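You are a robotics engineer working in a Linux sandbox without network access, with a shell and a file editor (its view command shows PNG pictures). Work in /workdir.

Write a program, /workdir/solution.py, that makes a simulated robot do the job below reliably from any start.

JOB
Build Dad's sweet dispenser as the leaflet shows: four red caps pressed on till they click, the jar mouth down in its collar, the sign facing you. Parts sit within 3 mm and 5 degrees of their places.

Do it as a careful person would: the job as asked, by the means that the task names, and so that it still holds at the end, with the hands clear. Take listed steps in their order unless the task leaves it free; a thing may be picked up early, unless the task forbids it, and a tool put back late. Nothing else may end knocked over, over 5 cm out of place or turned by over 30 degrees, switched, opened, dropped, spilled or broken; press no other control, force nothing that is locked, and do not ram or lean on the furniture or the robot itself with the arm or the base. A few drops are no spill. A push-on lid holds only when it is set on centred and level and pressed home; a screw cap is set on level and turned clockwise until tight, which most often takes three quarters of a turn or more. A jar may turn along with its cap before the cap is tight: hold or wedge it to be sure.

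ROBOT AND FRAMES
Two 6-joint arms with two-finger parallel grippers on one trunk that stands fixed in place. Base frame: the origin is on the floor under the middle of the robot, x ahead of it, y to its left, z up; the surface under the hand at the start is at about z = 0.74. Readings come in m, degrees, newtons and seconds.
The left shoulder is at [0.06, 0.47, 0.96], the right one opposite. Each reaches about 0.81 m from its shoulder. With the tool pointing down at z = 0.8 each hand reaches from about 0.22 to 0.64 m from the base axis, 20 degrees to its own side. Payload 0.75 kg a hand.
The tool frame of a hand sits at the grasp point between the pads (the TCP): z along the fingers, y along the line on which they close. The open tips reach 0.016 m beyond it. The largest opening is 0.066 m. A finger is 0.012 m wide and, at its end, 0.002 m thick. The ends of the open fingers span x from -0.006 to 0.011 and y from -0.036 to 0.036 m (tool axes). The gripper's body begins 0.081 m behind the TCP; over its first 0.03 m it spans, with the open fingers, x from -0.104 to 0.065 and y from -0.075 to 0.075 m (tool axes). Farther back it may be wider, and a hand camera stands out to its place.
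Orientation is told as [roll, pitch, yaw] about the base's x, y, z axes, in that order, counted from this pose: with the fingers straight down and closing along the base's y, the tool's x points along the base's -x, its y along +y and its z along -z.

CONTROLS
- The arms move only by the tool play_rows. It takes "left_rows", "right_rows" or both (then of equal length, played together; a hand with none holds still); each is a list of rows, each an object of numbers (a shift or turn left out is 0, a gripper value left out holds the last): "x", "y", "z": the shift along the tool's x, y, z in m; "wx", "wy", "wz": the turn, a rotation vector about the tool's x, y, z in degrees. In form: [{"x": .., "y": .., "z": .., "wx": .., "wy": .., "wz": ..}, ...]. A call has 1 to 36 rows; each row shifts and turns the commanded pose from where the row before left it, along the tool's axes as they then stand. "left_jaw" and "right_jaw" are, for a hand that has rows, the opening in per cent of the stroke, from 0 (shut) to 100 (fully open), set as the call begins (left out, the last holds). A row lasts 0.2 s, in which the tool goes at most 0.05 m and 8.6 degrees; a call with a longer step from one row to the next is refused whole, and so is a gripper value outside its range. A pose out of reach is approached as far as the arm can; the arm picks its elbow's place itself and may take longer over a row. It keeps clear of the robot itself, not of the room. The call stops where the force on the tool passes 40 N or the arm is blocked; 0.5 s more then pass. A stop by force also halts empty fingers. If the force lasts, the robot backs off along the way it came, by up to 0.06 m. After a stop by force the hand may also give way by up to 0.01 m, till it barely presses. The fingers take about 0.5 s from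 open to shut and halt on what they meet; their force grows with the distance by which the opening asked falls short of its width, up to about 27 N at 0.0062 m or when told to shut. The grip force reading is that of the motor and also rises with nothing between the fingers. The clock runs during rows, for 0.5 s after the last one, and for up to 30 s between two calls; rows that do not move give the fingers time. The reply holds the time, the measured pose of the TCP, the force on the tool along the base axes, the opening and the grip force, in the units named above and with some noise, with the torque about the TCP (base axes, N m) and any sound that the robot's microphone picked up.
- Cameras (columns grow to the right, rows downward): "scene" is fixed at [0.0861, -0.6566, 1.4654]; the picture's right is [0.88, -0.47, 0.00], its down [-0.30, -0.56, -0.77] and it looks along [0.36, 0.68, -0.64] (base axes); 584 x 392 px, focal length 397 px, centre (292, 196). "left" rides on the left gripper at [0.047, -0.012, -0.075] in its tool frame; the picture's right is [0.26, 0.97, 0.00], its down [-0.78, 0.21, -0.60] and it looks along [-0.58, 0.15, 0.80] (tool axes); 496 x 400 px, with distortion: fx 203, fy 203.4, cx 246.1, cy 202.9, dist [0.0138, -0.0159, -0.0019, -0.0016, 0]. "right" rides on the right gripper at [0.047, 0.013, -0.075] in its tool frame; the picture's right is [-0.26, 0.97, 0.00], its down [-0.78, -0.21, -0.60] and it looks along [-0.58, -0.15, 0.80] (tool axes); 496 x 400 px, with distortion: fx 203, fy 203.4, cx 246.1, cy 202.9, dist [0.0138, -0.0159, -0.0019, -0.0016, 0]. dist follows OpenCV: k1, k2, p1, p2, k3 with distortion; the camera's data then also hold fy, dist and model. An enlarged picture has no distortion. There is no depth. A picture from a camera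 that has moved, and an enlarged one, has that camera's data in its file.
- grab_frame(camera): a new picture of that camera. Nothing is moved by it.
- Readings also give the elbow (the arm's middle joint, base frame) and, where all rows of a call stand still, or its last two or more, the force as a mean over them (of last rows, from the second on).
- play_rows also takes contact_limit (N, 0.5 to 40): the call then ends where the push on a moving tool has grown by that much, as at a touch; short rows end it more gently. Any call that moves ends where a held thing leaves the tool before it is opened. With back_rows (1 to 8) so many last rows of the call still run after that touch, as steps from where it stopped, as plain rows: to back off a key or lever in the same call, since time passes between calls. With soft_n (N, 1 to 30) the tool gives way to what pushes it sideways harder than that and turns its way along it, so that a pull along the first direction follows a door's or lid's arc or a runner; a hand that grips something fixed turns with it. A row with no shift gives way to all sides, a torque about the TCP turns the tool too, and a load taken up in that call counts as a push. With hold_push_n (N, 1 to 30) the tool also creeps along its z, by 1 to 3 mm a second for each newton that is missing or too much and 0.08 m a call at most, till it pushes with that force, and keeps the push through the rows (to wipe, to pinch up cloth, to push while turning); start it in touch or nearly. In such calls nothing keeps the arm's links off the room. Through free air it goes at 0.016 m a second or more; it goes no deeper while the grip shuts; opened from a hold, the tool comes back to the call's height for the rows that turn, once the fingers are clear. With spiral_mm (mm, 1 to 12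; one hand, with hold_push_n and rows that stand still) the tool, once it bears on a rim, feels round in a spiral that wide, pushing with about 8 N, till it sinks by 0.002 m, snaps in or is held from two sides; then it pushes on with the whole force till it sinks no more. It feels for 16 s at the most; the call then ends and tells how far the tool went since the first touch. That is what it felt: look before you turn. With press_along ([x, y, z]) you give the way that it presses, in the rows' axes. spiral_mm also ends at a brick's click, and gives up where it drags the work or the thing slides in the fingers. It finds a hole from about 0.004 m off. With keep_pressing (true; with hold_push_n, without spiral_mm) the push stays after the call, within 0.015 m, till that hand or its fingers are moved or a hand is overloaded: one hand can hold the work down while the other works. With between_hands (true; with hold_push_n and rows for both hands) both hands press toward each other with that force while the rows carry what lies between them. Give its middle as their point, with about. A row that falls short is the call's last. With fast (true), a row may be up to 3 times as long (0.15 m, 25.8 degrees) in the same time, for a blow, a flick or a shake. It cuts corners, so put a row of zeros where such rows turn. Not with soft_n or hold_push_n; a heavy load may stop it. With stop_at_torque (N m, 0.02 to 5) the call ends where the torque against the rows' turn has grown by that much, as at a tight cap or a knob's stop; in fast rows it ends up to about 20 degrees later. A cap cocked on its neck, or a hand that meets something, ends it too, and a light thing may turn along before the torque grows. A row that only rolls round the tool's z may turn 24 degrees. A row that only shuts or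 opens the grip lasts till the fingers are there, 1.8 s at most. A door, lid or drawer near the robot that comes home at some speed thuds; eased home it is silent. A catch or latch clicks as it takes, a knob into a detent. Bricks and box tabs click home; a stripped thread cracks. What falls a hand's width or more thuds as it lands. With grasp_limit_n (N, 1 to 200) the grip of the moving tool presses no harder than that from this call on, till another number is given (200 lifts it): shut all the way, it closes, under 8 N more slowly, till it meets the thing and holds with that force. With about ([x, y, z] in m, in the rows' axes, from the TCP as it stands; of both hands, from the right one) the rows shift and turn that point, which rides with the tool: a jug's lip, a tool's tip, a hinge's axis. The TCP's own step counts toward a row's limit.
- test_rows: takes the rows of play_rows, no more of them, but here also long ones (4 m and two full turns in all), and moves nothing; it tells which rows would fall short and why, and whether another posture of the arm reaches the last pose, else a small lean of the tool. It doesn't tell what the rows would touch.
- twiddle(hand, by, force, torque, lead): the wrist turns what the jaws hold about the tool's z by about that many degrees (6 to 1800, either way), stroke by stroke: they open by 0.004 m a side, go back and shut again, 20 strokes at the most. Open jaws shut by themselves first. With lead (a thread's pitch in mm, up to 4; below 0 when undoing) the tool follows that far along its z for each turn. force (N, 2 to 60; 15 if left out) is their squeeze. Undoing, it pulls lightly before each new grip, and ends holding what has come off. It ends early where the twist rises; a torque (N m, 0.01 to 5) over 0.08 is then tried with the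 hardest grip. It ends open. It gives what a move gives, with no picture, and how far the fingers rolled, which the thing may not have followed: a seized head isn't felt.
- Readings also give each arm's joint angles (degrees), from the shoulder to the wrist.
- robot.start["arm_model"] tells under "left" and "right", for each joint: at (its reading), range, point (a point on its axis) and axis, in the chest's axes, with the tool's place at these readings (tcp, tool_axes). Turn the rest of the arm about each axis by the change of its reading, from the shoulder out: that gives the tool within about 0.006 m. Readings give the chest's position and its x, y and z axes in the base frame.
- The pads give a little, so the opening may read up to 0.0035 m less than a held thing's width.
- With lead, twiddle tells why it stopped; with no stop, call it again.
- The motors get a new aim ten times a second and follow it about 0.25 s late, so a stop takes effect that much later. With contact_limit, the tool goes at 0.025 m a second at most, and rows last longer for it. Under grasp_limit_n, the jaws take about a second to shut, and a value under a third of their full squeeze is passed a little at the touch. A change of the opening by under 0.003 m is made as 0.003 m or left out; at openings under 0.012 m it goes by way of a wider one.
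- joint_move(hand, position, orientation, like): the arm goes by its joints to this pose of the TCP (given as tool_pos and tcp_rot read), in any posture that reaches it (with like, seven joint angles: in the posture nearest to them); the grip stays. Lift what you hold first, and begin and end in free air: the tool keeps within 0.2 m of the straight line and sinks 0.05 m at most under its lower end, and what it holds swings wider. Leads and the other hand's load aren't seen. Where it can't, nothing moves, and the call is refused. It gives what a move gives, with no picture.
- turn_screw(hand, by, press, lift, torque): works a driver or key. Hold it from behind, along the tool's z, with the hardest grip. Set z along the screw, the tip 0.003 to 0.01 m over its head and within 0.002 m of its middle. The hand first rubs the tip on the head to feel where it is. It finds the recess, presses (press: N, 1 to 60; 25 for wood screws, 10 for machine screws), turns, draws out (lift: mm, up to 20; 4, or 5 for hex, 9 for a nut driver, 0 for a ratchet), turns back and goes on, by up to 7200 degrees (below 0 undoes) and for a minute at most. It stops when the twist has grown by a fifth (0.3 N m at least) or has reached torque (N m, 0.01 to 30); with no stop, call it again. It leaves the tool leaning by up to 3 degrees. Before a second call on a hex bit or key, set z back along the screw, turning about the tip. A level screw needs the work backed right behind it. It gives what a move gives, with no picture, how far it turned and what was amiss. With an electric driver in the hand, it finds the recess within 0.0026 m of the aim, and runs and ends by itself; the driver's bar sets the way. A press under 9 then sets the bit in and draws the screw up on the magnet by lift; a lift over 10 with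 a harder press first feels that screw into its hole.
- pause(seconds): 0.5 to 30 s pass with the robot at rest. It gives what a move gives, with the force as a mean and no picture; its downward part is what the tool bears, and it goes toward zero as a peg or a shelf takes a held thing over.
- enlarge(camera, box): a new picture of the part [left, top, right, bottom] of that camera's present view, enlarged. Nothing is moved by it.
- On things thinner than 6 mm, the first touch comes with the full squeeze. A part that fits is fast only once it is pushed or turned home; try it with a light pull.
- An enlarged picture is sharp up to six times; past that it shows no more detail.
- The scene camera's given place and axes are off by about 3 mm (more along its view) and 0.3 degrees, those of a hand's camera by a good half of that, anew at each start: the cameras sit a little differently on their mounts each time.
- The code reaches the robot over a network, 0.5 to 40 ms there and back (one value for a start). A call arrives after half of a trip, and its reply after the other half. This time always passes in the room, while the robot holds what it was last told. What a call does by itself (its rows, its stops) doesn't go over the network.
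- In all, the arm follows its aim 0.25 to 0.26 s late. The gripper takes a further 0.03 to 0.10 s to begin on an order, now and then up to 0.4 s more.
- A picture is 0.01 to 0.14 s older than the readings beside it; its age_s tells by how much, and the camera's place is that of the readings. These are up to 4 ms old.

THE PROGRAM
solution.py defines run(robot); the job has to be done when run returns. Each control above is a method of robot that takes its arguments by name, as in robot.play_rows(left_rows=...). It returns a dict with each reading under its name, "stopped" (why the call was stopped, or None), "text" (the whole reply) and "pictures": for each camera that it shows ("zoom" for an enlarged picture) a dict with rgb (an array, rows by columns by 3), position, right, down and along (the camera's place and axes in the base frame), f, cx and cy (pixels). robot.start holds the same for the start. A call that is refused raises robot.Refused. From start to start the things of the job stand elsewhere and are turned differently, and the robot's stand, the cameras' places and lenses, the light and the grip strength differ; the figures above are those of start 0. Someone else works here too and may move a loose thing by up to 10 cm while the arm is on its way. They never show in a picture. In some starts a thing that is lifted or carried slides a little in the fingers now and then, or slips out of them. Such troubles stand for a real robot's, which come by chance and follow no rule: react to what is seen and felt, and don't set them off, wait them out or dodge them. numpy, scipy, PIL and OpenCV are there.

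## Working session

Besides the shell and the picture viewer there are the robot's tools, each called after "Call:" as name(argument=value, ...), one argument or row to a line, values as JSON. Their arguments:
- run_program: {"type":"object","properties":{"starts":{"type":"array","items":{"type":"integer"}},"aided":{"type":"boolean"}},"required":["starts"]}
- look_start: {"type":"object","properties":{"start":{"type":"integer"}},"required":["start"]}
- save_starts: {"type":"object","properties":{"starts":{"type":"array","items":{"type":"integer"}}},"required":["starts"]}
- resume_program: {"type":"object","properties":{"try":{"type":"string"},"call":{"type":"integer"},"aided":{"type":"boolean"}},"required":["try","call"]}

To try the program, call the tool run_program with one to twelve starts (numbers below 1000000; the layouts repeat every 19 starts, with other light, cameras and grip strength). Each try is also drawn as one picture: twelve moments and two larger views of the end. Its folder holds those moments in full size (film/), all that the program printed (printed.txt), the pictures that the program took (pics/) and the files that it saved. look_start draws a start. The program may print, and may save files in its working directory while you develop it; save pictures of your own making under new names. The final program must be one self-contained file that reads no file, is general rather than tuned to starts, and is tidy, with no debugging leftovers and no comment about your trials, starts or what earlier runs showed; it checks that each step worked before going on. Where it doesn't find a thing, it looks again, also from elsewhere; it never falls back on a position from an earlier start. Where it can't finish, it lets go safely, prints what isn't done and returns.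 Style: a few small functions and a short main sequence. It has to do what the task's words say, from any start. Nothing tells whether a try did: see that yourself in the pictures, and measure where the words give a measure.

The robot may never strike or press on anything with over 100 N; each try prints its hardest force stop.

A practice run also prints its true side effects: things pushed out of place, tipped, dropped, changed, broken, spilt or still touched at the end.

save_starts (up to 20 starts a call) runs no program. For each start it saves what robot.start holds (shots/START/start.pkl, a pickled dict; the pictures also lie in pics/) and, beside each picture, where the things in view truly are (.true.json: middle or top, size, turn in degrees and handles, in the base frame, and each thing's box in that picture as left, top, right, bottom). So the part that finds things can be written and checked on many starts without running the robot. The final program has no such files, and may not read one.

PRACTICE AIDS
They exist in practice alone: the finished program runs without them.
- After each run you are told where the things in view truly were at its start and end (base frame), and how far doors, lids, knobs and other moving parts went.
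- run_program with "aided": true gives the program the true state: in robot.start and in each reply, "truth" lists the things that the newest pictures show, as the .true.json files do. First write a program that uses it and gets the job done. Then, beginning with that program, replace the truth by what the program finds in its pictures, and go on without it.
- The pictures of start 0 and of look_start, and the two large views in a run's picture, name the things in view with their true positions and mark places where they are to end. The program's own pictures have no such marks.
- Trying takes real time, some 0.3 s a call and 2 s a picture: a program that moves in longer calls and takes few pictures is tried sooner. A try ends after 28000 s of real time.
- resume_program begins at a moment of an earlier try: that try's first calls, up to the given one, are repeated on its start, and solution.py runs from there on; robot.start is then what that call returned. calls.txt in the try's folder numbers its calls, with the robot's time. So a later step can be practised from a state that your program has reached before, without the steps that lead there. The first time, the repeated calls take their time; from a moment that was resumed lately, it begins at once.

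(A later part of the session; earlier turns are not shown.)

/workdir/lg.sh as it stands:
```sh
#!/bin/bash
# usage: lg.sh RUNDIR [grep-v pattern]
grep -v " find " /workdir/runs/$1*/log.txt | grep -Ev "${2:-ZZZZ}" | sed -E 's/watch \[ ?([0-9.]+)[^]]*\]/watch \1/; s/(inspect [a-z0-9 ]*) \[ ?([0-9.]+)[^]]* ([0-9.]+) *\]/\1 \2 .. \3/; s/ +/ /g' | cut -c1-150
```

```bash
cd /workdir && cat src/p7_job.py
```

```text
# ------------------------------------------------------------------------------------ handling

IN_HAND = (3, 1, 3, 1.0, 3, 1.0)
ASKEW = (3, 3, 3, 0.5, 0.5, 0.5)
SETTLED = (1.5, 1.5, 2, 2, 2, 2)
HOME = 2.5


def note(*words):
    pass


def draw_back(arm, distance):
    arm.slide(backed(arm.pose, distance), 25)


def reach_in(arm, tool, away):
    """Go down the tool's axis to a pose, correcting on the way; draws back if something is in the way."""
    for distance, allowed in ((max(away / 2, 16), 12), (7, 11), (0, 9), (0, 7), (0, 4.5)):
        if norm(six(inv(backed(tool, distance)) @ arm.pose)[:3]) > (1.3 if allowed > 5 else 3):
            arm.slide(backed(tool, distance), free=False)
            if (arm.pose - arm.bound_for)[2, 3] > allowed:
                draw_back(arm, away - distance + 10)
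                raise Stuck("something is in the way of the %s hand" % arm.name)
            arm.learn()


def grasp(bench, arm, thing, grip, gap):
    """Look at a thing from close by, and close the fingers on it."""
    planned, tool = thing.pose, thing.pose @ grip.tool
    away = stand_off(thing, planned, tool)
    park(bench, arm.other)
    if arm.gap < FULL_GAP - 3:
        arm.jaw(FULL_GAP)
    go_to(bench, arm, backed(tool, away))
    if not look_again(bench, arm, thing):
        raise Stuck("the %s is not where it was" % thing.name, thing)
    if norm(thing.corners - apply(planned, thing.shape.corners)).max() > 9:
        raise Stuck("the %s does not stand as planned" % thing.name)
    if gap < FULL_GAP:
        arm.jaw(gap)
    reach_in(arm, thing.pose @ grip.tool, away)
    note("grasp", thing.name, six(inv(thing.pose @ grip.tool) @ arm.pose))
    arm.jaw(0)
    note(" gap", arm.gap, grip.width, (arm.pose - arm.bound_for)[:3, 3])
    if not grip.width - 3.7 < arm.gap < grip.width + 3:
        arm.jaw(gap)
        draw_back(arm, away)
        raise Stuck("the fingers missed the %s" % thing.name)


def pick(bench, arm, part, grip):
    """Take a part and lift it out of where it stands."""
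    part.grips_tried.append(grip.tool)
    grasp(bench, arm, part, grip, min(FULL_GAP, grip.width + 16))
    arm.hold.local, arm.load, arm.grip, arm.clicked = pose(PAD), part, grip, False
    off_centre = apply(inv(arm.pose) @ part.pose @ grip.tool, PAD)[1]
    part.put(pose(-off_centre * arm.pose[:3, 1]) @ part.pose, arm.hold)
    arm.goal = arm.told_joints
    arm.slide(raised(arm.pose, 35), 8)


def post_watcher(bench, arm, seat):
    """Bring the other hand to where its camera sees the held part go into a seat, if there is such a place."""
    part, watcher, tool = arm.load, arm.other, seat.pose @ inv(arm.carried)
    points = apply(raised(seat.pose, seat.depth + 4), part.shape.points[part.shape.points[:, 2].argsort()[::3]])
    foot, weights = points[:len(points) // 4].mean(0), np.linspace(1, 0.2, len(points))
    ways = (tool, backed(tool, 90), raised(tool, seat.depth + HOVER), arm.pose)
    busy = bench.standing() + [shape for T in ways for shape in arm.body(arm.solve(T), FULL_GAP)]
    covers = [(t.shape, t.pose) for t in bench.known() if not t.kind.clear and t is not part] + arm.body(arm.solve(ways[2]), arm.gap)
    options, own_sight = [], foot - (tool @ arm.eye)[:3, 3]
    for distance, lean, sideways in itertools.product((240, 300, 380), (25, 40, 55), span(45, 15)):
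        T = lookout(watcher, foot, distance, lean, sideways, 0)
        if watcher.room(T) > 5:
            eye = (T @ watcher.eye)[:3, 3]
            hidden = np.any([shape.hides(apply(inv(P), eye), apply(inv(P), points)) for shape, P in covers], axis=0)
            crossing = np.sin(np.radians(angle(foot - eye, own_sight)))
            options.append((np.average(hidden, weights=weights) - crossing + distance / 1000, T))
    for _, T in sorted(options, key=lambda option: option[0]):
        if clearance(watcher.body(watcher.solve(T), watcher.gap), busy) >= 30:
            travel(bench, watcher, T)
            watcher.watching = True
            return


def look_at_seat(bench, arm, part, seat):
    """Pictures of a part and its seat from this hand and from its watcher, aligned with what bears the seat."""
    around = apply(seat.pose, part.shape.corners + 15 * np.sign(part.shape.corners) * [1, 1, 0])
    own, *others = [hand.picture(np.vstack([part.corners, around]), 1.25) for hand in (arm, arm.other) if hand is arm or hand.watching]
    seen = align(bench, own, seat.parent, seat.parent, AT_REST)
    others = [view for view in others if align(bench, view, seat.parent, view, ASKEW)]
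    if not seen and not others:
        raise Stuck("the %s is not where it was" % seat.parent.name, seat.parent)
    return [own] + others


def find_in_hand(bench, arm, views):
    """Fit the held part; where it has slid or turned between the pads, search for it there."""
    part, before = arm.load, arm.hold.local
    results = [(fit(views, [part], {arm.hold: IN_HAND}, bench.known()), arm.hold.local)]
    if results[0][0] < 0.8:
        turns = [arm.pose @ before @ pose(turn=Y * turn) @ part.local for turn in span(24, 3)]
        shifts = grid(13, 1.3)[:, [0, 2, 1]] @ arm.pose[:3, :3].T
        for T in [T for view in views for T in rank_poses(view, part, turns, shifts, spread_for(view, part.middle, 1.3), 3)]:
            arm.hold.put(T @ inv(part.local), arm)
            results.append((fit(views, [part], {arm.hold: IN_HAND}, bench.known()) - 0.04, arm.hold.local))
    score, arm.hold.local = max(results, key=lambda result: result[0])
    note("  in hand", np.array([r[0] for r in results]) * 10, six(inv(before) @ arm.hold.local))
    if score < 0.35:
        arm.hold.local = before
        raise Stuck("the %s is not seen in the hand" % part.name)


def fit_to_host(bench, views, part, seat, loose):
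    """Fit a part together with the things that make its seat."""
    hosts = [t for t in bench.riding(seat.parent) if t.kind is seat.host]
    loose = {**loose, seat.parent: NEARLY, **{view: NEARLY[:5] + (0.3,) for view in views[1:]}}
    return fit(views, [part] + hosts, loose, bench.known())


def rise(part, seat):
    """How far the highest corner of a part is over its place in a seat."""
    return (part.corners - apply(seat.pose, part.shape.corners))[:, 2].max()


def watch(bench, arm, seat):
    """Refine the poses of the held part and of its seat from pictures; gives the part's rise."""
    part, before = arm.load, arm.hold.local
    views = look_at_seat(bench, arm, part, seat)
    find_in_hand(bench, arm, views)
    score = fit_to_host(bench, views, part, seat, {arm.hold: IN_HAND})
    note(" watch", len(views), score * 10, six(inv(before) @ arm.hold.local), "at", six(inv(seat.pose) @ part.pose), "rise", rise(part, seat))
    return rise(part, seat)


def lower(arm, target, height, free=True):
    """Bring the held part to a height over a pose."""
    arm.slide(raised(target, height) @ inv(arm.carried), 8, free)
    note("  lower %.1f" % height, six(inv(target) @ arm.load.pose))


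def sweeps(arm, wide):
    """A pattern of shifts, one a row: fast along the line on which the fingers close, and slowly across it."""
    rows = int(6 * np.ceil(1.4 * wide)) or 2
    k, closing = np.arange(1, rows + 1), unit(arm.pose[:2, 1])
    return wide * (np.outer(np.sin(k * np.pi / 3), closing) + np.outer(0.7 * np.sin(2 * np.pi * k / rows), closing[::-1] * [-1, 1]))


def let_down(arm, target, rim, end, widest=3.0):
    """Let the held part down to a height over a pose, keeping it in line, and most slowly at the rim of its seat.

    Where it stalls it is pressed lightly and swept about, ever wider, till it sinks or that is given up.
    """
    part, aimed, slack = arm.load, np.inf, 11.0
    for _ in range(40):
        miss = np.r_[(target - part.pose)[:3, 3], six(target @ inv(part.pose))[3:]]
        height, inside = -miss[2], -miss[2] < rim - 3
        taken_up = np.clip(height - aimed, 0, slack) if height > rim + 1.5 else 0
        aimed, slack = min(aimed + taken_up, height), slack - taken_up
        pressed = height - aimed
        note("  creep %.1f" % aimed, six(inv(target) @ part.pose))
        if height < end or arm.clicked or pressed > (10 if inside and height > HOME else 4):
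            return
        drop = np.clip(max((aimed - rim - 1) / 2, min(rim - height - 1, (aimed - end) / 2, 6 - pressed)), 0.8, 5)
        wide = min((pressed + 0.5) / (1 + inside), widest) if pressed > 0.7 and height > HOME else 0
        step = np.r_[0.7 * miss[:2], -drop, np.clip(0.5 * miss[3:5], -0.3, 0.3), 0.7 * miss[5]]
        arm.creep(apply(part.pose, Z * part.shape.corners[:, 2].min()), step, sweeps(arm, wide), inside and height > 8)
        aimed -= drop


def press_till_click(arm, point, most):
    """Push a point of the tool straight down, harder and harder, till a cap clicks or the tool slips past it."""
    aim = start = arm.pose
    try:
        for force in range(4, most, 3):
            if arm.clicked or (start - arm.pose)[2, 3] > 8:
                break
            arm.press(aim, apply(arm.pose, point), -force * Z)
            aim = pose(0.5 * (start - arm.pose)[:3, 3] * [1, 1, 0]) @ aim
            note("  press", force, (arm.pose - start)[:3, 3], arm.reply[arm.name + "_contact_force"])
    except Stuck as trouble:
        print(trouble)
    arm.relax()


def tamp(bench, arm, cap, seat):
    """Press a cap home with the shut fingertips, where it was too tight for the grip on its sides."""
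    for _ in range(3):
        inspect(bench, arm, cap, seat)
        tip = TIP + X * np.clip(-25 * arm.pose[2, 0], -4, 4)
        tool = pose(apply(cap.pose, 16 * Z) - apply(arm.pose, tip)) @ arm.pose
        arm.jaw(0)
        for height in (16, 9, 5, 3):
            arm.slide(raised(tool, height), 8)
        arm.slide(raised(tool, -1), 8, False)
        press_till_click(arm, tip, 36)
        arm.slide(raised(arm.pose, 25))
        arm.jaw(FULL_GAP)
        if arm.clicked:
            return
    cap.put(cap.pose)
    raise Stuck("the %s does not click" % cap.name)


def insert(bench, arm, seat):
    """Line the held part up over a seat and let it in; where it stays on the rim, lift it and try again."""
    part, rim = arm.load, seat.depth
    travel(bench, arm, way_out(bench, arm, raised(seat.pose, rim + HOVER) @ inv(arm.carried)))
    post_watcher(bench, arm, seat)
    watch(bench, arm, seat)
    for attempt in range(6):
        lower(arm, seat.pose, rim + 12, attempt == 0)
        watch(bench, arm, seat)
        tool = seat.pose @ inv(arm.carried)
        if arm.room(tool) < 0 or clearance(arm.body(arm.solve(tool), arm.gap), bench.standing()) < 0:
            break
        let_down(arm, seat.pose, rim, max(rim - 3.5, 1), 2.5 + attempt / 2)
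        if arm.clicked or watch(bench, arm, seat) < max(rim - 1, HOME):
            let_down(arm, seat.pose, rim, 1)
            if arm.clicked or watch(bench, arm, seat) < HOME:
                return
        arm.relax()
        arm.slide(raised(arm.pose, max(rim + 3 - rise(part, seat), 4)), 8, False)
    lower(arm, seat.pose, rim + HOVER, False)
    raise Stuck("the %s does not go in" % part.name)


def set_down(bench, arm, target):
    """Put the held part down on a free spot and let go."""
    part = arm.load
    go_to(bench, arm, raised(target, HOVER) @ inv(arm.carried))
    find_in_hand(bench, arm, [arm.picture(part.corners, 1.4)])
    lower(arm, target, 12)
    let_down(arm, target, 0, -4, 0)
    release(arm, 16, bench.upright(part))


def release(arm, slack, T, parent=None):
    """Let go of the part, which rests at T, and draw back."""
    part = arm.load
    arm.relax()
    arm.jaw(arm.gap + slack)
    part.put(T, parent)
    arm.load, arm.goal = None, arm.told_joints
    draw_back(arm, stand_off(part, T, arm.pose))
    arm.jaw(FULL_GAP)


def inspect(bench, arm, part, seat):
    """Look whether a part that was let go of sits right down in its seat; if not, it counts as loose again."""
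    part.put(seat.pose)
    views, results = look_at_seat(bench, arm, part, seat), []
    for height in np.arange(0, seat.depth + 6, 3.0):
        part.put(raised(seat.pose, height))
        results.append((fit(views, [part], {part: SETTLED}, bench.known()) - 0.08 * (height > 0), part.pose))
        if results[0][0] > 0.8:
            break
    score, T = max(results, key=lambda result: result[0])
    off = six(inv(seat.pose) @ T)
    note("inspect", part.name, np.array([r[0] for r in results]) * 10, off)
    part.put(T)
    if score < 0.5 - 0.15 * part.kind.clear:
        raise Stuck("the %s is not in its place" % part.name, part)
    if norm(off[:3]) > 3.5 or norm(off[3:5]) > 5:
        raise Stuck("the %s does not sit right" % part.name)
    part.put(seat.pose, seat.parent)


def install(bench, part):
    """Take a part to its seat, by way of another spot if it needs another grip there."""
    for moves in range(4):
        bench.level_base()
        if part.local is None:
            search(bench, part)
        move = plan_move(bench, part, moves == 0)
        arm, seat = move.arm, move.seat
        note("plan", part.name, move.arm.name, bool(seat and seat.parent is bench.base), "%.1f" % move.cost, six(move.grip.tool))
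        if arm.load is None:
            pick(bench, arm, part, move.grip)
        if seat is None:
            set_down(bench, arm, move.target)
            continue
        insert(bench, arm, seat)
        if part.kind is CAP:
            press_till_click(arm, arm.carried[:3, 3], 17)
        release(arm, 8, seat.pose, seat.parent)
        if not arm.clicked:
            (tamp if part.kind is CAP else inspect)(bench, arm, part, seat)
        if seat.parent is bench.base:
            return
    raise Stuck("no grip takes the %s to its place" % part.name)


# ------------------------------------------------------------------------------------ the base


def plan_drag(bench, target):
    """The move that takes the base as far as may be towards a pose. Only the land between the mortises turns it."""
    base = bench.base
    for share in (1, 0.7, 0.4, 0.2):
        end, best = between(base.pose, target, share), Move(np.inf)
        grips = [g for g in all_grips(base) if g.width > 20 or abs(yaw_of(inv(base.pose) @ end)) < 4]
        for arm in bench.arms:
            smooth = [g for g in grips if all(strain(arm, [between(base.pose, end, s) @ g.tool for s in (a, a + 0.34)]) < np.inf
                                              for a in (0, 0.33, 0.66))]
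            for grip in smooth:
                grip.rank = 0 if grip.width > 20 else 10
            move = best_move([arm], Station(bench, base, [base.pose], 0, 12), Station(bench, base, [end], 0, 12), smooth, best.cost)
            best = move if move.arm else best
        if best.arm:
            return best
    raise Stuck("the base is out of reach")


def drag(bench, move):
    """Grip the base and slide it to a pose in short steps; the command runs ahead by as much as the arm trails."""
    arm, base, gap, turns = move.arm, bench.base, move.grip.width + 12, move.grip.width > 20
    grasp(bench, arm, base, move.grip, gap)
    start, command = base.pose, arm.pose
    count = int(max(norm((move.target - start)[:2, 3]) / 20, abs(yaw_of(inv(start) @ move.target)) / 12)) + 1
    for k in range(1, count + 6):
        before, way = arm.pose, between(start, move.target, min(k / count, 1))
        miss, turn = (way - base.pose)[:3, 3] * [1, 1, 0], turns * yaw_of(inv(base.pose) @ way)
        if k > count and norm(miss) < 5 and abs(turn) < 2.5:
            break
        about = base.pose[:3, 3] + (command - arm.pose)[:3, 3]
        command = pose(about + 0.8 * miss, Z * 0.8 * turn) @ pose(-about) @ command
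        if norm((command - arm.pose)[:3, 3]) > 100 or arm.room(command) < -6:
            break
        arm.slide(command, 8, False)
        guess = arm.pose @ inv(before) @ base.pose
        base.put(flat(*guess[:2, 3], base.pose[2, 3], yaw_of(guess)))
        seen = k % 2 or look_again(bench, arm, base, 21)
        note(" drag", seen, six(base.pose), miss, turn, (arm.pose - command)[:3, 3], arm.gap)
        if not seen:
            break
    arm.relax()
    arm.jaw(gap)
    arm.goal = arm.told_joints
    draw_back(arm, 60)
    arm.jaw(FULL_GAP)
    if not look_again(bench, arm, base, 21):
        raise Stuck("the base is not where it was", base)


def bring_base(bench):
    """Slide the base to the front of the mat, where both hands reach it, with its front to the robot."""
    for _ in range(8):
        goal, middle = base_goal(bench)
        (x, y), turn = bench.base.pose[:2, 3], wrap(yaw_of(goal) - yaw_of(bench.base.pose))
        if norm(goal[:2, 3] - (x, y)) < 14 and abs(turn) < 5:
            return
        if abs(turn) > 20:
            centred = abs(y - middle) < 8 and x < goal[0, 3] + 40
            goal = flat(goal[0, 3] + 10, middle, goal[2, 3], yaw_of(bench.base.pose) + centred * np.clip(turn, -100, 100))
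        move = plan_drag(bench, goal)
        note("plan drag", move.arm.name, move.cost, move.grip.width, six(move.grip.tool), six(move.target))
        drag(bench, move)
    raise Stuck("the base does not get to its place")
```

```bash
cd /workdir && cat cl.sh res.sh; cat dev/full.py; cat dev/harness.py; ./cl.sh 034_start48 390 961 | cut -c1-170 | head -150
```

```text
#!/bin/bash
# compact log: cl.sh RUN [from] [to] ; creeps on one line
./lg.sh $1 "${4:-align|lower| gap}" | awk -v a=${2:-0} -v b=${3:-99999} '{n=substr($1,2)+0; if($1 ~ /^#/) cur=n} cur<a||cur>b{next} /creep/{gsub(/[\[\]]/," "); printf "%s|%.0f,%.0f,%s ",$3,$4,$5,$6; c=1; next} {if(c) print ""; c=0; print}' | sed -E 's/-0\.? /0 /g; s/-0,/0,/g; s/\. / /g'
#!/bin/bash
# res.sh RUNDIR TAG : make solution.py resume from that state; prints the call number
S=${1##*start}; sed "s#^RESUME=None#RESUME=(\"/workdir/runs/$1/state_$2.pkl\",$S)#" dev/full.py > solution.py; grep "== state $2 " runs/$1/log.txt
import sys; sys.path.insert(0,'/workdir/dev')
from harness import *
RESUME=None
def run(robot):
    R=Rec(robot)
    try:
        if RESUME: b=load_state(R,*RESUME); install_hooks(R,b)
        else:
            b=Bench(R); install_hooks(R,b)
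            log(calibrate(b)); survey(b); save_state('survey')
        if len(b.riding(b.base))==1: persist(b,bring_base); save_state('base')
        for p in b.parts:
            if p.parent is not b.base: persist(b,install,p); save_state(p.name.replace(' ','_'))
            elif p.parent is b.base: p.local=min([p.seat@pose(turn=Z*t) for t in p.kind.twins],key=lambda T:np.abs(T-p.local).sum())
        free_hands(b); log('DONE')
    except Exception: log(traceback.format_exc()); print(traceback.format_exc()[-120:])
    CUR['flush']()
import pickle,time,os,sys,traceback
import numpy as np, cv2
import core
from core import *
np.set_printoptions(precision=1,suppress=True,linewidth=200)
class Rec:
    def __init__(s,robot):
        s.robot=robot; s.start=robot.start; s.Refused=robot.Refused; s.n=0; s.truth={}; s.note(robot.start); s.log=[]
    def note(s,r):
        tr=r.get('truth')
        if tr: s.truth=tr['things'] if isinstance(tr,dict) else tr
    def __getattr__(s,n):
        if n.startswith('__'): raise AttributeError(n)
        def f(**k):
            r=getattr(s.robot,n)(**k); s.n+=1; s.note(r); return r
        return f
_log=None
def log(*a):
    global _log
    if _log is None or _log.name!=os.path.abspath('log.txt'): _log=open(os.path.abspath('log.txt'),'a')
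    print(*a,file=_log,flush=True)
def overlay(view,things,others=None,scale=1):
    im=cv2.resize(np.clip(255*(view.rgb/255.)**.8,0,255).astype('u1'),None,fx=scale,fy=scale,interpolation=cv2.INTER_CUBIC)
    for t in things:
        e=Edges(view,t,others or things)
        if len(e.ids)<5: continue
        e.measure(1.2)
        for p,a in zip(e.pixels,e.support): cv2.circle(im,tuple(np.round((p+0.5)*scale*16-8).astype(int)),9,(0,255,0) if a>0.5 else (255,0,255),-1,cv2.LINE_AA,4)
    return im
# ---- logging of notes, views, checkpoints
VIEWS=[]; CUR={}
def install_hooks(R,b,keep=True):
    os.makedirs('v',exist_ok=True); CUR.update(R=R,b=b,view=None)
    def flush():
        while VIEWS:
            v=VIEWS.pop(); ts=[]
            for t in b.known():
                n=Thing(t.name,t.kind); n.put(CUR['poses'].get(t.name,t.pose)); ts.append(n)
            cv2.imwrite('v/%03d.jpg'%v.n,np.hstack([np.clip(255*(v.rgb/255.)**.8,0,255).astype('u1'),overlay(v,ts)])[...,::-1],[1,92])
            if keep: pickle.dump(dict(tag=str(v.n),arm=v.hand,rgb=v.rgb,f=v.f,centre=v.centre,pose=v.pose,fingers=[T for _,T in v.fingers],other=[T for _,T in v.other_arm],truth=v.truth,tool=v.tool,gap=v.gap,prior=v.prior,post={t.name:t.pose for t in ts},load=v.load),open('v/%03d.pkl'%v.n,'wb'))
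    CUR['flush']=flush; CUR['poses']={}
    if not hasattr(Arm,'_pic'): Arm._pic,Arm._play=Arm.picture,Arm.play
    def pic(a,*x,**k):
        v=Arm._pic(a,*x,**k); v.n,v.hand,v.truth,v.tool,v.gap=R.n,a.name,R.truth,a.pose,a.gap; v.prior={t.name:t.pose for t in b.known()}; v.load=a.load and a.load.name; VIEWS.append(v); return v
    def play(a,*x,**k):
        flush(); p0=a.pose
        try: Arm._play(a,*x,**k)
        finally:
            g=a.bound_for; print('#%d %s rows %d want'%(R.n,a.name[0],len(x[0])),(g-p0)[:3,3],'miss',(a.pose-g)[:3,3],'dq',a.told_joints-a.goal,'lag',a.command-a.told_joints,'h',''.join('-0+'[int(h)+1] for h in a.heading),'droop',a.droop,'slack',a.slack[:3],'gap %.1f'%a.gap,'F',np.array(a.reply[a.name+'_contact_force']),k or '',file=open('moves.txt','a'))
        extra=[l for l in a.reply['text'].split('\n') if not l.startswith(('time','left','right','chest','stops so far'))]
        if any(extra): log('#%d TEXT'%R.n,*extra)
    Arm.picture,Arm.play=pic,play
    core.note=lambda *a:log('#%d'%R.n,*[np.round(x,1) if isinstance(x,(float,np.floating)) else x for x in a])
def save_state(tag):
    R,b=CUR['R'],CUR['b']; CUR['flush'](); nodes=[b.base]+b.trays+b.parts+b.arms+[a.hold for a in b.arms]
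    st=dict(n=R.n,nodes=[(n.local,nodes.index(n.parent) if n.parent else None) for n in nodes],arms=[(a.errors,(a.command,a.droop,a.goal,a.heading,a.slack),a.mount,{k:v for k,v in a.lens.items()},nodes.index(a.load) if a.load else None,a.told,a.gap) for a in b.arms])
    pickle.dump(st,open('state_%s.pkl'%tag,'wb')); log('== state',tag,'call',R.n,'time',b.arms[0].reply['time'],b.arms[1].reply['time'],'cpu %.0f'%time.process_time())
def load_state(R,fn,start):
    st=pickle.load(open(fn,'rb')); R.n=st['n']; real=R.start; R.start=pickle.load(open(f'/workdir/shots/{start%19}/start.pkl','rb')); b=Bench(R); R.start=real
    nodes=[b.base]+b.trays+b.parts+b.arms+[a.hold for a in b.arms]
    for n,(l,p) in zip(nodes,st['nodes']): n.local,n.parent=l,None if p is None else nodes[p]
    for a,(e,aim,m,lens,ld,told,gap) in zip(b.arms,st['arms']):
        a.errors,(a.command,a.droop,a.goal,a.heading,a.slack),a.mount,a.lens,a.load,a.gap=e,(*aim,SLACK)[:5],m,lens,None if ld is None else nodes[ld],gap; a.set_told(told)
        if 'left_tool_pos' in real: a.read(real)
    for p in b.parts:
        if p.parent is None and p.local is not None:
            for s in b.slots(p):
                if norm(six(inv(s.pose)@p.pose))<9: p.put(s.pose,s.parent); break
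    return b
76.0|-3,0,78 64.4|0,1,64.4 62.7|0,0,62.8 61.8|0,0,62.7 61.0|-2,-1,61 60.2|-1,-1,60.8 59.4|-1,-1,60.2 58.4|0,0,58.4 57.4|0,0,57.4 56.6|0,0,57.3 55.8|-1,0,56.6 53.1|0,0,53.
#403 in hand [9.5] [ 0.1 -0.1 0.1 -0.1 0.1 0.1]
#403 watch 2 9.1 [ 0 0 0 -0.1 0 0 ] at [0 0.2 53 -0.5 -0.5 -0.2] rise 53.3
53.0|0,0,53 47.0|-1,0,51.4 46.2|1,-1,46.4 38.2|-1,0,44.5 37.4|0,-2,38.4 29.4|0,-1,33.1 28.6|2,0,29.7 20.6|0,-1,25 19.8|2,-1,20.3 11.8|0,0,18.9 
#414 in hand [9.1] [-0.1 -0.1 0.7 0 0.2 -0.1]
#414 watch 2 9.1 [ 0.3 0 0.2 0 0.3 0.1] at [ 0.2 0.6 18.5 0.1 -0.5 -0.4] rise 18.7
#419 in hand [9.4] [-0.4 0 0.4 0 -0.2 -0.2]
#419 watch 2 9.2 [-0.4 0.1 0.2 0 -0.3 -0.3] at [-1.7 0.9 74.7 0.3 0.5 0.4] rise 75.0
74.7|-2,1,74.7 74.3|-1,0,74.3 67.2|0,0,67.2 61.1|2,-3,61.1 60.3|-1,0,61.4 59.5|-2,0,59.7 58.7|-1,-1,59.3 57.9|1,-1,58.7 57.1|0,-1,57.2 56.3|0,-1,57.1 55.5|0,0,56.5 
#431 in hand [9.5] [ 0.1 0.1 -0.2 0 -0.1 -0.1]
#431 watch 2 9.2 [0 0.2 -0.4 0 -0.2 -0.2] at [-0.4 0.3 56.8 -0.3 -0.4 0.4] rise 57.0
56.8|0,0,56.8 54.6|0,0,56.6 49.5|2,-1,49.5 41.5|-1,0,45.9 40.7|0,0,42.1 32.7|0,-1,34.2 24.7|0,0,30.1 23.9|0,0,26.8 23.1|1,-1,26.2 22.3|1,-1,26.4 21.5|1,0,23.6 13.5|0,0,20
#444 in hand [9.4] [ 0.1 -0.1 0.2 0 0.6 0.2]
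#444 watch 2 9.1 [ 0.2 -0.2 0.5 0 0.7 0.4] at [-0.1 0.5 19.7 -0.1 -0.5 -0.5] rise 19.9
#449 in hand [9.4] [ 0 -0.1 0.6 0 -0.2 -0.1]
#449 watch 2 9.5 [-0.1 -0.1 0.5 0 -0.3 -0.2] at [-0.2 -0.1 83.6 0.5 0.9 -0.1] rise 84.1
83.6|0,0,83.6 79.3|-2,0,81.9 70.2|0,0,72 64.7|1,0,64.7 62.8|0,-1,64.5 60.9|2,-2,60.9 60.1|2,-1,61.1 59.3|-2,0,60.9 58.5|0,0,59.4 57.7|0,-1,58 56.9|0,-1,57.7 55.9|-1,0,55.
#462 in hand [9.3] [ 0 0.2 -1.1 0 -0.2 0 ]
#462 watch 2 9.1 [0 0.3 -1.3 0.1 -0.3 -0.1] at [-1 0.6 56.5 0.2 0.4 -0.2] rise 56.8
56.5|-1,1,56.5 54.1|2,-1,56.3 51.4|1,-1,52.9 45.3|-1,-1,49.4 44.5|1,0,46.4 36.5|-1,-1,41.1 35.7|1,0,38.8 34.9|1,0,38.8 34.1|0,0,37.9 33.3|0,0,37.4 32.5|1,-1,36.9 31.7|0,-
#485 in hand [9.4] [ 0.3 -0.2 0.6 -0.1 0.4 0.3]
#485 watch 2 9.2 [ 0.3 -0.2 0.5 -0.1 0.4 0.3] at [ 0.3 0.6 29.9 0.7 0.8 -0.4] rise 30.4
#490 in hand [9.1] [ 0.1 -0.1 1.3 0.2 0.4 -0.2]
#490 watch 2 9.4 [0 0.1 0.7 0.2 0.1 -0.4] at [ 6.9 -5.9 87.4 0.3 0.5 -0.2] rise 87.7
87.4|7,-6,87.4 81.2|8,-6,93.4 
#493 in hand [9.3] [-0.1 -0.1 -0.3 0 -0.4 0.1]
#493 watch 2 9.4 [-0.1 0 -0.8 0.1 -0.5 0.1] at [ 7.4 -5.4 93.9 1.1 1.8 -0.5] rise 94.9
#498 in hand [9.1] [ 0.2 -0.1 1.1 -0.1 0.6 0 ]
#498 watch 2 9.3 [ 0.1 0 0.8 -0.1 0.5 -0.1] at [ 6.4 -5.8 87.6 0 0.1 0.1] rise 87.7
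87.6|6,-6,87.6 81.3|6,-5,94.2 
#501 in hand [9.4] [-0.1 0 -0.3 0 -0.4 0.2]
#501 watch 2 9.5 [-0.1 0 -0.8 0 -0.5 0.2] at [ 5.4 -3.9 94.7 1.1 1.8 -0.3] rise 95.7
#506 in hand [9.2] [ 0.1 0 0.9 0 0.6 -0.1]
#506 watch 2 9.4 [ 0.1 0 0.8 0 0.6 -0.1] at [ 6.3 -5.8 88 -0.2 0 0 ] rise 88.1
88.0|6,-6,88 81.5|5,-4,91.7 
#509 in hand [9.2] [-0.2 0 -0.1 -0.1 -0.5 0.1]
#509 watch 2 9.5 [-0.2 0 -0.6 0 -0.6 0.1] at [ 4.5 -3.4 92.1 1 1.9 -0.2] rise 93.1
#512 STUCK the acrylic pane does not go in
#519 plan acrylic pane right False 12.2 [-11.6 0.8 54.3 177.1 0.5 -31.2]
#521 in hand [9.2] [-0.1 -0.1 -0.2 0 -0.4 0.1]
#521 watch 1 8.8 [-0.1 -0.1 -0.2 0 -0.4 0.1] at [-27.6 -15.9 15.2 -3.1 -0.6 0.5] rise 15.8
#523 in hand [9.1] [-0.1 0 1.1 -0.2 0.4 -0.3]
#523 watch 1 9.3 [-0.1 0 1.5 -0.2 0.5 -0.3] at [ 0.9 2.7 23.3 0.4 -0.5 0.3] rise 23.6
23.3|1,3,23.3 21.1|0,0,21.1 19.1|1,1,19.1 13.1|-1,-2,13.1 12.1|-1,-2,12.1 11.3|0,0,11.5 10.5|0,0,11.3 9.5|0,0,9.5 8.3|0,0,8.3 
#532 in hand [9.5] [-0.1 -0.1 -0.4 0.1 -0.3 0.2]
#532 watch 1 8.8 [-0.1 -0.2 -0.5 0.1 -0.3 0.3] at [-0.4 1.1 8.6 -0.7 0.4 -0.4] rise 8.8
8.6|0,1,8.6 4.3|0,-1,4.3 2.7|0,-1,4.2 1.7|-1,-1,1.7 0.3|0,0,0.3 
#537 in hand [9.6] [ 0.1 0.3 0.1 -0.3 0.4 -0.2]
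#537 watch 1 9.0 [ 0.7 0.6 -0.3 -0.8 1.3 0 ] at [ 1.1 -0.4 0.5 -1.3 -1 0.2] rise 1.1
#542 inspect acrylic pane 6 . 5.9 [-0.3 -1 0.9 -2.4 -0.4 -0.4]
#542 plan acrylic pane right True 6.5 [ -4.4 0 55.8 0 -160 0 ]
#549 grasp acrylic pane [ 0.6 -1.5 1.9 0.1 0.1 -0.1]
#555 in hand [8.9] [-0.6 0.3 -1.9 -0.3 0.2 -0.9]
#555 watch 2 9.6 [-0.7 0.3 -2.2 -0.4 0.3 -0.9] at [ 2.8 -9.6 102.2 2.3 -0.1 1.1] rise 102.4
#558 in hand [8.8] [-0.1 0.7 -0.3 0.8 -0.4 0.3]
#558 watch 2 9.4 [-0.3 0.9 -0.2 1 -0.4 0.5] at [ 1.9 -2.6 71.3 -1.3 -0.1 0 ] rise 71.4
71.3|2,-3,71.3 67.9|4,-3,67.9 63.7|2,-1,63.7 63.2|0,1,63.2 63.2|0,1,63.2 61.7|-1,-1,61.7 60.9|0,-1,61.4 60.1|0,-1,61 59.3|0,0,61 58.5|1,1,61.1 57.6|0,0,57.6 56.8|1,-1,57.
#573 in hand [7.9 3.7 3.3 2.7 8.5 8.5 8.6] [ 0.6 -0.1 0.2 -0.1 -0.3 0.1]
#573 watch 2 9.2 [ 0.4 -0.2 0.3 -0.4 -0.6 0.6] at [ 1.8 -0.4 54.1 -1.8 -0.9 -0.4] rise 54.6
54.1|2,0,54.1 49.2|1,1,53.9 48.4|2,1,49.1 40.4|-1,1,46.9 39.6|4,-1,40.7 31.6|-2,1,34.2 30.8|1,1,31.3 22.8|-1,1,28.4 21.1|4,0,21.1 13.1|-1,1,18.5 12.3|2,0,14.1 6.7|-1,0,12
#600 in hand [9.1] [-0.4 -0.1 1 -0.9 0.5 0.2]
#600 watch 2 9.1 [-0.5 0 0.7 -1.3 -0.1 0.4] at [ 2.4 -0.2 3 -1.1 0.2 -0.7] rise 3.1
#605 in hand [8.7] [-0.2 0.1 0.7 0.2 0.9 -1 ]
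#605 watch 2 9.3 [-0.6 0 1 -0.1 0.9 -0.8] at [ 3.9 1.7 82.5 -0.3 0.5 0.1] rise 82.7
82.5|4,2,82.5 78.7|0,5,85.4 
#608 in hand [8.6] [ 0.5 -0.2 -0.2 1.1 1.1 0.2]
#608 watch 2 9.5 [ 0.3 -0.3 0.1 1 1.1 0.6] at [-2.1 3.1 85.4 -1.2 2.9 -0.7] rise 86.9
#613 in hand [8.7] [-0.1 0 -0.2 0.6 -0.2 -0.6]
#613 watch 2 9.2 [-0.3 0 0 0.7 -0.7 -0.8] at [ 7.8 -0.5 81 -0.9 -1.1 0.7] rise 81.6
81.0|8,0,81 78.0|0,5,83.2 
#616 in hand [8.9] [ 0.5 0.2 -0.2 -0.1 0.9 0.1]
#616 watch 2 9.6 [ 0.2 0.2 -0.3 -0.2 0.5 0.8] at [-1 3.9 84.2 -0.6 1 -1.4] rise 84.7
#621 in hand [9.7] [ 0.1 -0.1 0 -0.1 0.3 -0.2]
#621 watch 2 9.4 [-0.1 -0.2 0.1 -0.2 0.1 0.1] at [ 4.8 0.2 82.5 -0.5 0.2 -0.7] rise 82.6
82.5|5,0,82.5 78.7|1,6,83.9 
#624 in hand [9.] [ 0.5 0 0.1 0.1 -0.7 -0.2]
#624 watch 2 9.2 [ 0.4 0 0.2 0 -1 0 ] at [ 0.8 5.5 84 0.4 0.7 -0.7] rise 84.3
#629 in hand [8.8] [-0.7 -0.1 0.6 0 0.8 0 ]
#629 watch 2 9.4 [-0.9 -0.1 0.8 -0.1 0.4 -0.2] at [ 7.9 -0.1 80.7 -0.5 0.2 -0.3] rise 80.8
80.7|8,0,80.7 77.9|3,3,83 
#632 in hand [8.8] [-0.1 0 1.1 0.1 0.2 -0.4]
#632 watch 2 9.3 [-0.3 0 1.1 0.1 -0.1 -0.3] at [ 2.5 2.7 81.5 -0.2 1.7 0 ] rise 82.4
#637 in hand [8.7] [ 0.3 0 0.1 -0.1 0.6 0 ]
#637 watch 2 9.2 [-0.1 0 0 -0.2 -0.3 0.2] at [ 1.8 2.2 86.1 0 0.5 -0.5] rise 86.3
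86.1|2,2,86.1 80.5|0,6,87.6 
#640 in hand [8.6] [ 1.1 0.2 -1.7 0.1 1.6 0.9]
#640 watch 2 9.5 [ 1 0.2 -2 0 1.4 1.3] at [-2.3 4.4 89.9 -0.3 1.9 -1.9] rise 90.9
#643 STUCK the acrylic pane does not go in
#668 plan acrylic pane right False 12.2 [ -7.4 -0.5 54.6 2.7 -161.3 -0.1]
#670 in hand [8.9] [-0.9 -0.4 1.9 -0.2 -1.4 -0.1]
#670 watch 1 9.3 [-1.5 -0.5 3.9 -0.1 -1.4 -0.5] at [-29.4 -18.1 16.1 -2.4 -2.5 0.9] rise 17.8
#672 in hand [9.4] [-0.2 -0.2 1.9 0.1 0.5 -0.4]
#672 watch 1 9.6 [-0.6 -0.3 3.1 0.1 0.5 -0.7] at [ 2.7 0.3 20.6 0.3 0.6 0.4] rise 20.9
20.6|3,0,20.6 19.8|1,0,19.8 16.7|0,0,16.7 12.4|-1,-2,12.4 11.6|0,1,11.6 10.8|0,0,11.6 8.2|0,1,8.2 
#679 in hand [9.] [ 0.2 -0.1 -0.5 0.1 0.6 0.2]
#679 watch 1 9.5 [ 0.5 0 -1.4 0.1 0.7 0.2] at [-1.3 -0.2 9.4 -0.4 2.1 0.1] rise 10.5
9.4|-1,0,9.4 7.9|0,0,7.9 4.8|0,0,6.9 0.3|0,-1,0.3 
#683 in hand [9.4] [ 0.7 0.2 -1.7 -0.1 -1.3 -0.1]
#683 watch 1 9.6 [ 1.1 0.4 -2.8 0 -1.4 -0.1] at [ 0.7 -0.8 3 -0.4 0.5 0 ] rise 3.2
#687 in hand [9.1] [-0.9 0 2.2 -0.2 0.9 -0.2]
#687 watch 1 9.7 [-1.3 -0.2 3.6 -0.2 0.8 -0.4] at [-2.1 -0.7 16.3 0 1.2 0.3] rise 16.9
16.3|-2,-1,16.3 15.2|-1,2,15.2 14.6|2,2,14.6 13.4|1,-2,13.4 12.6|1,-2,12.9 11.8|0,0,12.5 10.8|0,0,10.8 10.0|0,0,10.1 8.1|0,1,8.1 
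#696 in hand [8.9] [ 0.7 0 -2.1 0.3 0.6 0.1]
#696 watch 1 9.5 [ 1.2 0.2 -3.7 0.4 0.6 0.2] at [-1.3 0 11.8 -0.7 1.5 -0.1] rise 12.6
#700 in hand [9.5] [-0.9 -0.1 2.5 -0.1 -0.3 -0.2]
#700 watch 1 9.6 [-1.3 -0.2 3.9 -0.1 -0.3 -0.3] at [-1.4 0.4 19.4 0.2 0.1 0.7] rise 19.5
19.4|-1,0,19.4 16.5|1,5,16.5 15.6|1,1,15.6 11.2|0,-2,11.2 10.4|0,-1,12.2 6.3|-1,-3,6.3 
#706 in hand [9.4] [-0.2 0 0.7 -0.3 -0.1 -0.1]
#706 watch 1 9.8 [-0.4 0 1.2 -0.4 -0.1 -0.1] at [-1.5 -3.1 4.7 -1 0 -0.2] rise 4.8
4.7|-2,-3,4.7 2.8|-1,0,5.9 2.0|1,0,7 1.2|0,-2,3 0.4|0,2,3.8 -0.4|0,2,7.3 
#712 in hand [9.3] [-0.2 -0.1 0.6 0 0.2 -0.1]
#712 watch 1 9.5 [-0.3 -0.1 1 -0.1 0.2 -0.1] at [-0.6 1.6 6.1 0.2 0.1 0.2] rise 6.1
#716 in hand [9.5] [-0.2 -0.1 0.4 0.1 -0.3 0 ]
#716 watch 1 9.4 [-0.1 -0.2 0.9 0 -1 -0.1] at [-1.2 -0.7 24.2 0 -0.5 0.8] rise 24.4
24.2|-1,-1,24.2 19.8|1,2,19.8 18.5|1,2,18.5 14.1|0,-2,14.1 13.9|0,-2,13.9 12.5|0,2,12.5 10.0|0,0,10 9.2|0,0,9.8 8.4|0,0,10.4 7.6|1,-2,7.7 
#726 in hand [9.4] [-0.2 0 0 0 0 -0.1]
#726 watch 1 9.9 [-0.2 0.1 0.1 0 0 -0.1] at [ 0.5 -2.6 7.7 -1.1 -0.8 0.5] rise 8.2
7.7|0,-3,7.7 4.5|0,2,6.5 1.3|1,-3,1.3 0.5|1,0,1 
#730 in hand [9.3] [-0.1 0.1 -0.2 0.1 -0.6 -0.1]
#730 watch 1 9.4 [ 0.1 0.1 -0.3 0.2 -1.1 -0.1] at [ 0.9 0.6 1.4 -1 -1.4 0 ] rise 2.2
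#735 inspect acrylic pane 5.9 . 5 [-0.3 -0.5 0.8 -1.6 0.8 -0.3]
#735 plan acrylic pane right True 7.1 [-10.1 0 57.9 177.3 0 -31.3]
#742 grasp acrylic pane [-0.5 0.2 -0.5 -0.1 -0.1 0 ]
#748 in hand [9.] [-1.1 0.7 0 -0.1 -0.8 0.2]
#748 watch 2 9.0 [-1.6 0.7 0 0.2 0 0.5] at [ 6.6 -15 110.8 1.5 0.1 0.2] rise 110.9
#751 in hand [9.5] [0 0.1 0 -0.2 -0.1 -0.2]
#751 watch 2 9.5 [0 0.2 -0.2 -0.2 -0.1 -0.3] at [-3.4 0.6 75 0.5 0.8 0.1] rise 75.5
75.0|-3,1,75 69.2|-2,-1,69.2 63.5|1,0,63.5 60.7|0,0,60.7 59.9|0,0,60.6 59.1|0,0,60.3 58.3|0,-2,58.6 57.5|0,-1,58.6 56.1|0,0,56.1 
#761 in hand [9.3] [ 0.1 0.1 -0.1 0 0 -0.1]
#761 watch 2 9.3 [ 0 0.2 -0.4 0 -0.2 -0.3] at [-0.1 0.5 56 0 -0.8 0.2] rise 56.4
56.0|0,0,56 53.0|0,-1,54.8 48.7|0,-1,50.3 40.7|-1,-1,42.6 32.7|0,0,36 31.9|3,-2,32.8 23.9|-1,0,27 23.1|0,0,25.7 22.3|1,0,22.7 14.3|1,0,19.8 13.5|1,0,15.3 7.3|-1,0,10.9 6.
#784 in hand [9.6] [ 0.2 -0.2 0.7 -0.2 0.4 0.3]
#784 watch 2 9.3 [-0.1 -0.3 0.9 0.2 0.1 -0.1] at [-0.4 0.6 0.6 0.7 -0.2 0.2] rise 0.7
#790 inspect acrylic pane [9.5] [-0.2 0.5 0.1 0.3 0.1 -0.6]
== state acrylic_pane call 790 time 1804.5 1935.6 cpu 29
#790 plan back panel right True 14.3 [ -4.4 0 55.8 0 -160 0 ]
#793 look back panel 9.7 [-0.7 0.3 -1.5 0.2 0.1 0.3]
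#796 STUCK something is in the way of the right hand
#804 plan back panel right True 16.3 [ -4.4 0 55.8 0 -160 0 ]
#806 look back panel 9.8 [ 0.4 0.5 0.3 0 0 0.3]
#811 grasp back panel [ 0.7 1.3 0.2 -0.3 0.1 -0.4]
#817 in hand [9.4] [-0.6 0.8 -1.5 0.1 -1.3 -0.3]
#817 watch 2 9.3 [-0.3 1 -1.9 0.2 -0.7 -0.6] at [ 7.4 -2.9 112.5 1.1 -0.3 1.7] rise 112.7
#820 in hand [9.3] [-0.6 0 0 -0.3 -0.2 0.1]
#820 watch 2 9.3 [-0.3 0 0.1 -0.2 0.3 0.1] at [ 2.7 -2.2 72.1 0.3 0.5 0 ] rise 72.4
72.1|3,-2,72.1 67.5|0,1,67.5 64.5|-2,0,64.5 63.1|0,-1,63.1 62.3|-1,0,62.3 62.1|0,-1,62.1 60.3|1,-1,60.3 59.5|1,0,60.3 58.7|1,1,59.4 57.9|0,1,59.6 54.4|2,0,54.4 
#832 in hand [9.7] [ 0.3 0 0.3 0.2 0.1 -1.4]
#832 watch 2 9.4 [ 0.2 0 0.8 0.4 0.1 -2.3] at [ 1.2 0.3 53.9 -0.3 -0.2 1.7] rise 54.0
53.9|1,0,53.9 48.8|-1,2,50.5 40.8|2,0,43.7 39.2|1,1,39.2 31.2|-1,2,36.9 30.4|3,0,32.8 22.4|-1,1,27.7 21.6|0,1,24.1 19.7|2,1,19.7 11.7|0,2,17.4 10.9|2,1,13.6 10.1|0,0,12.5
#852 in hand [8.3] [0 -0.4 1.1 -1.8 0.7 -0.6]
```

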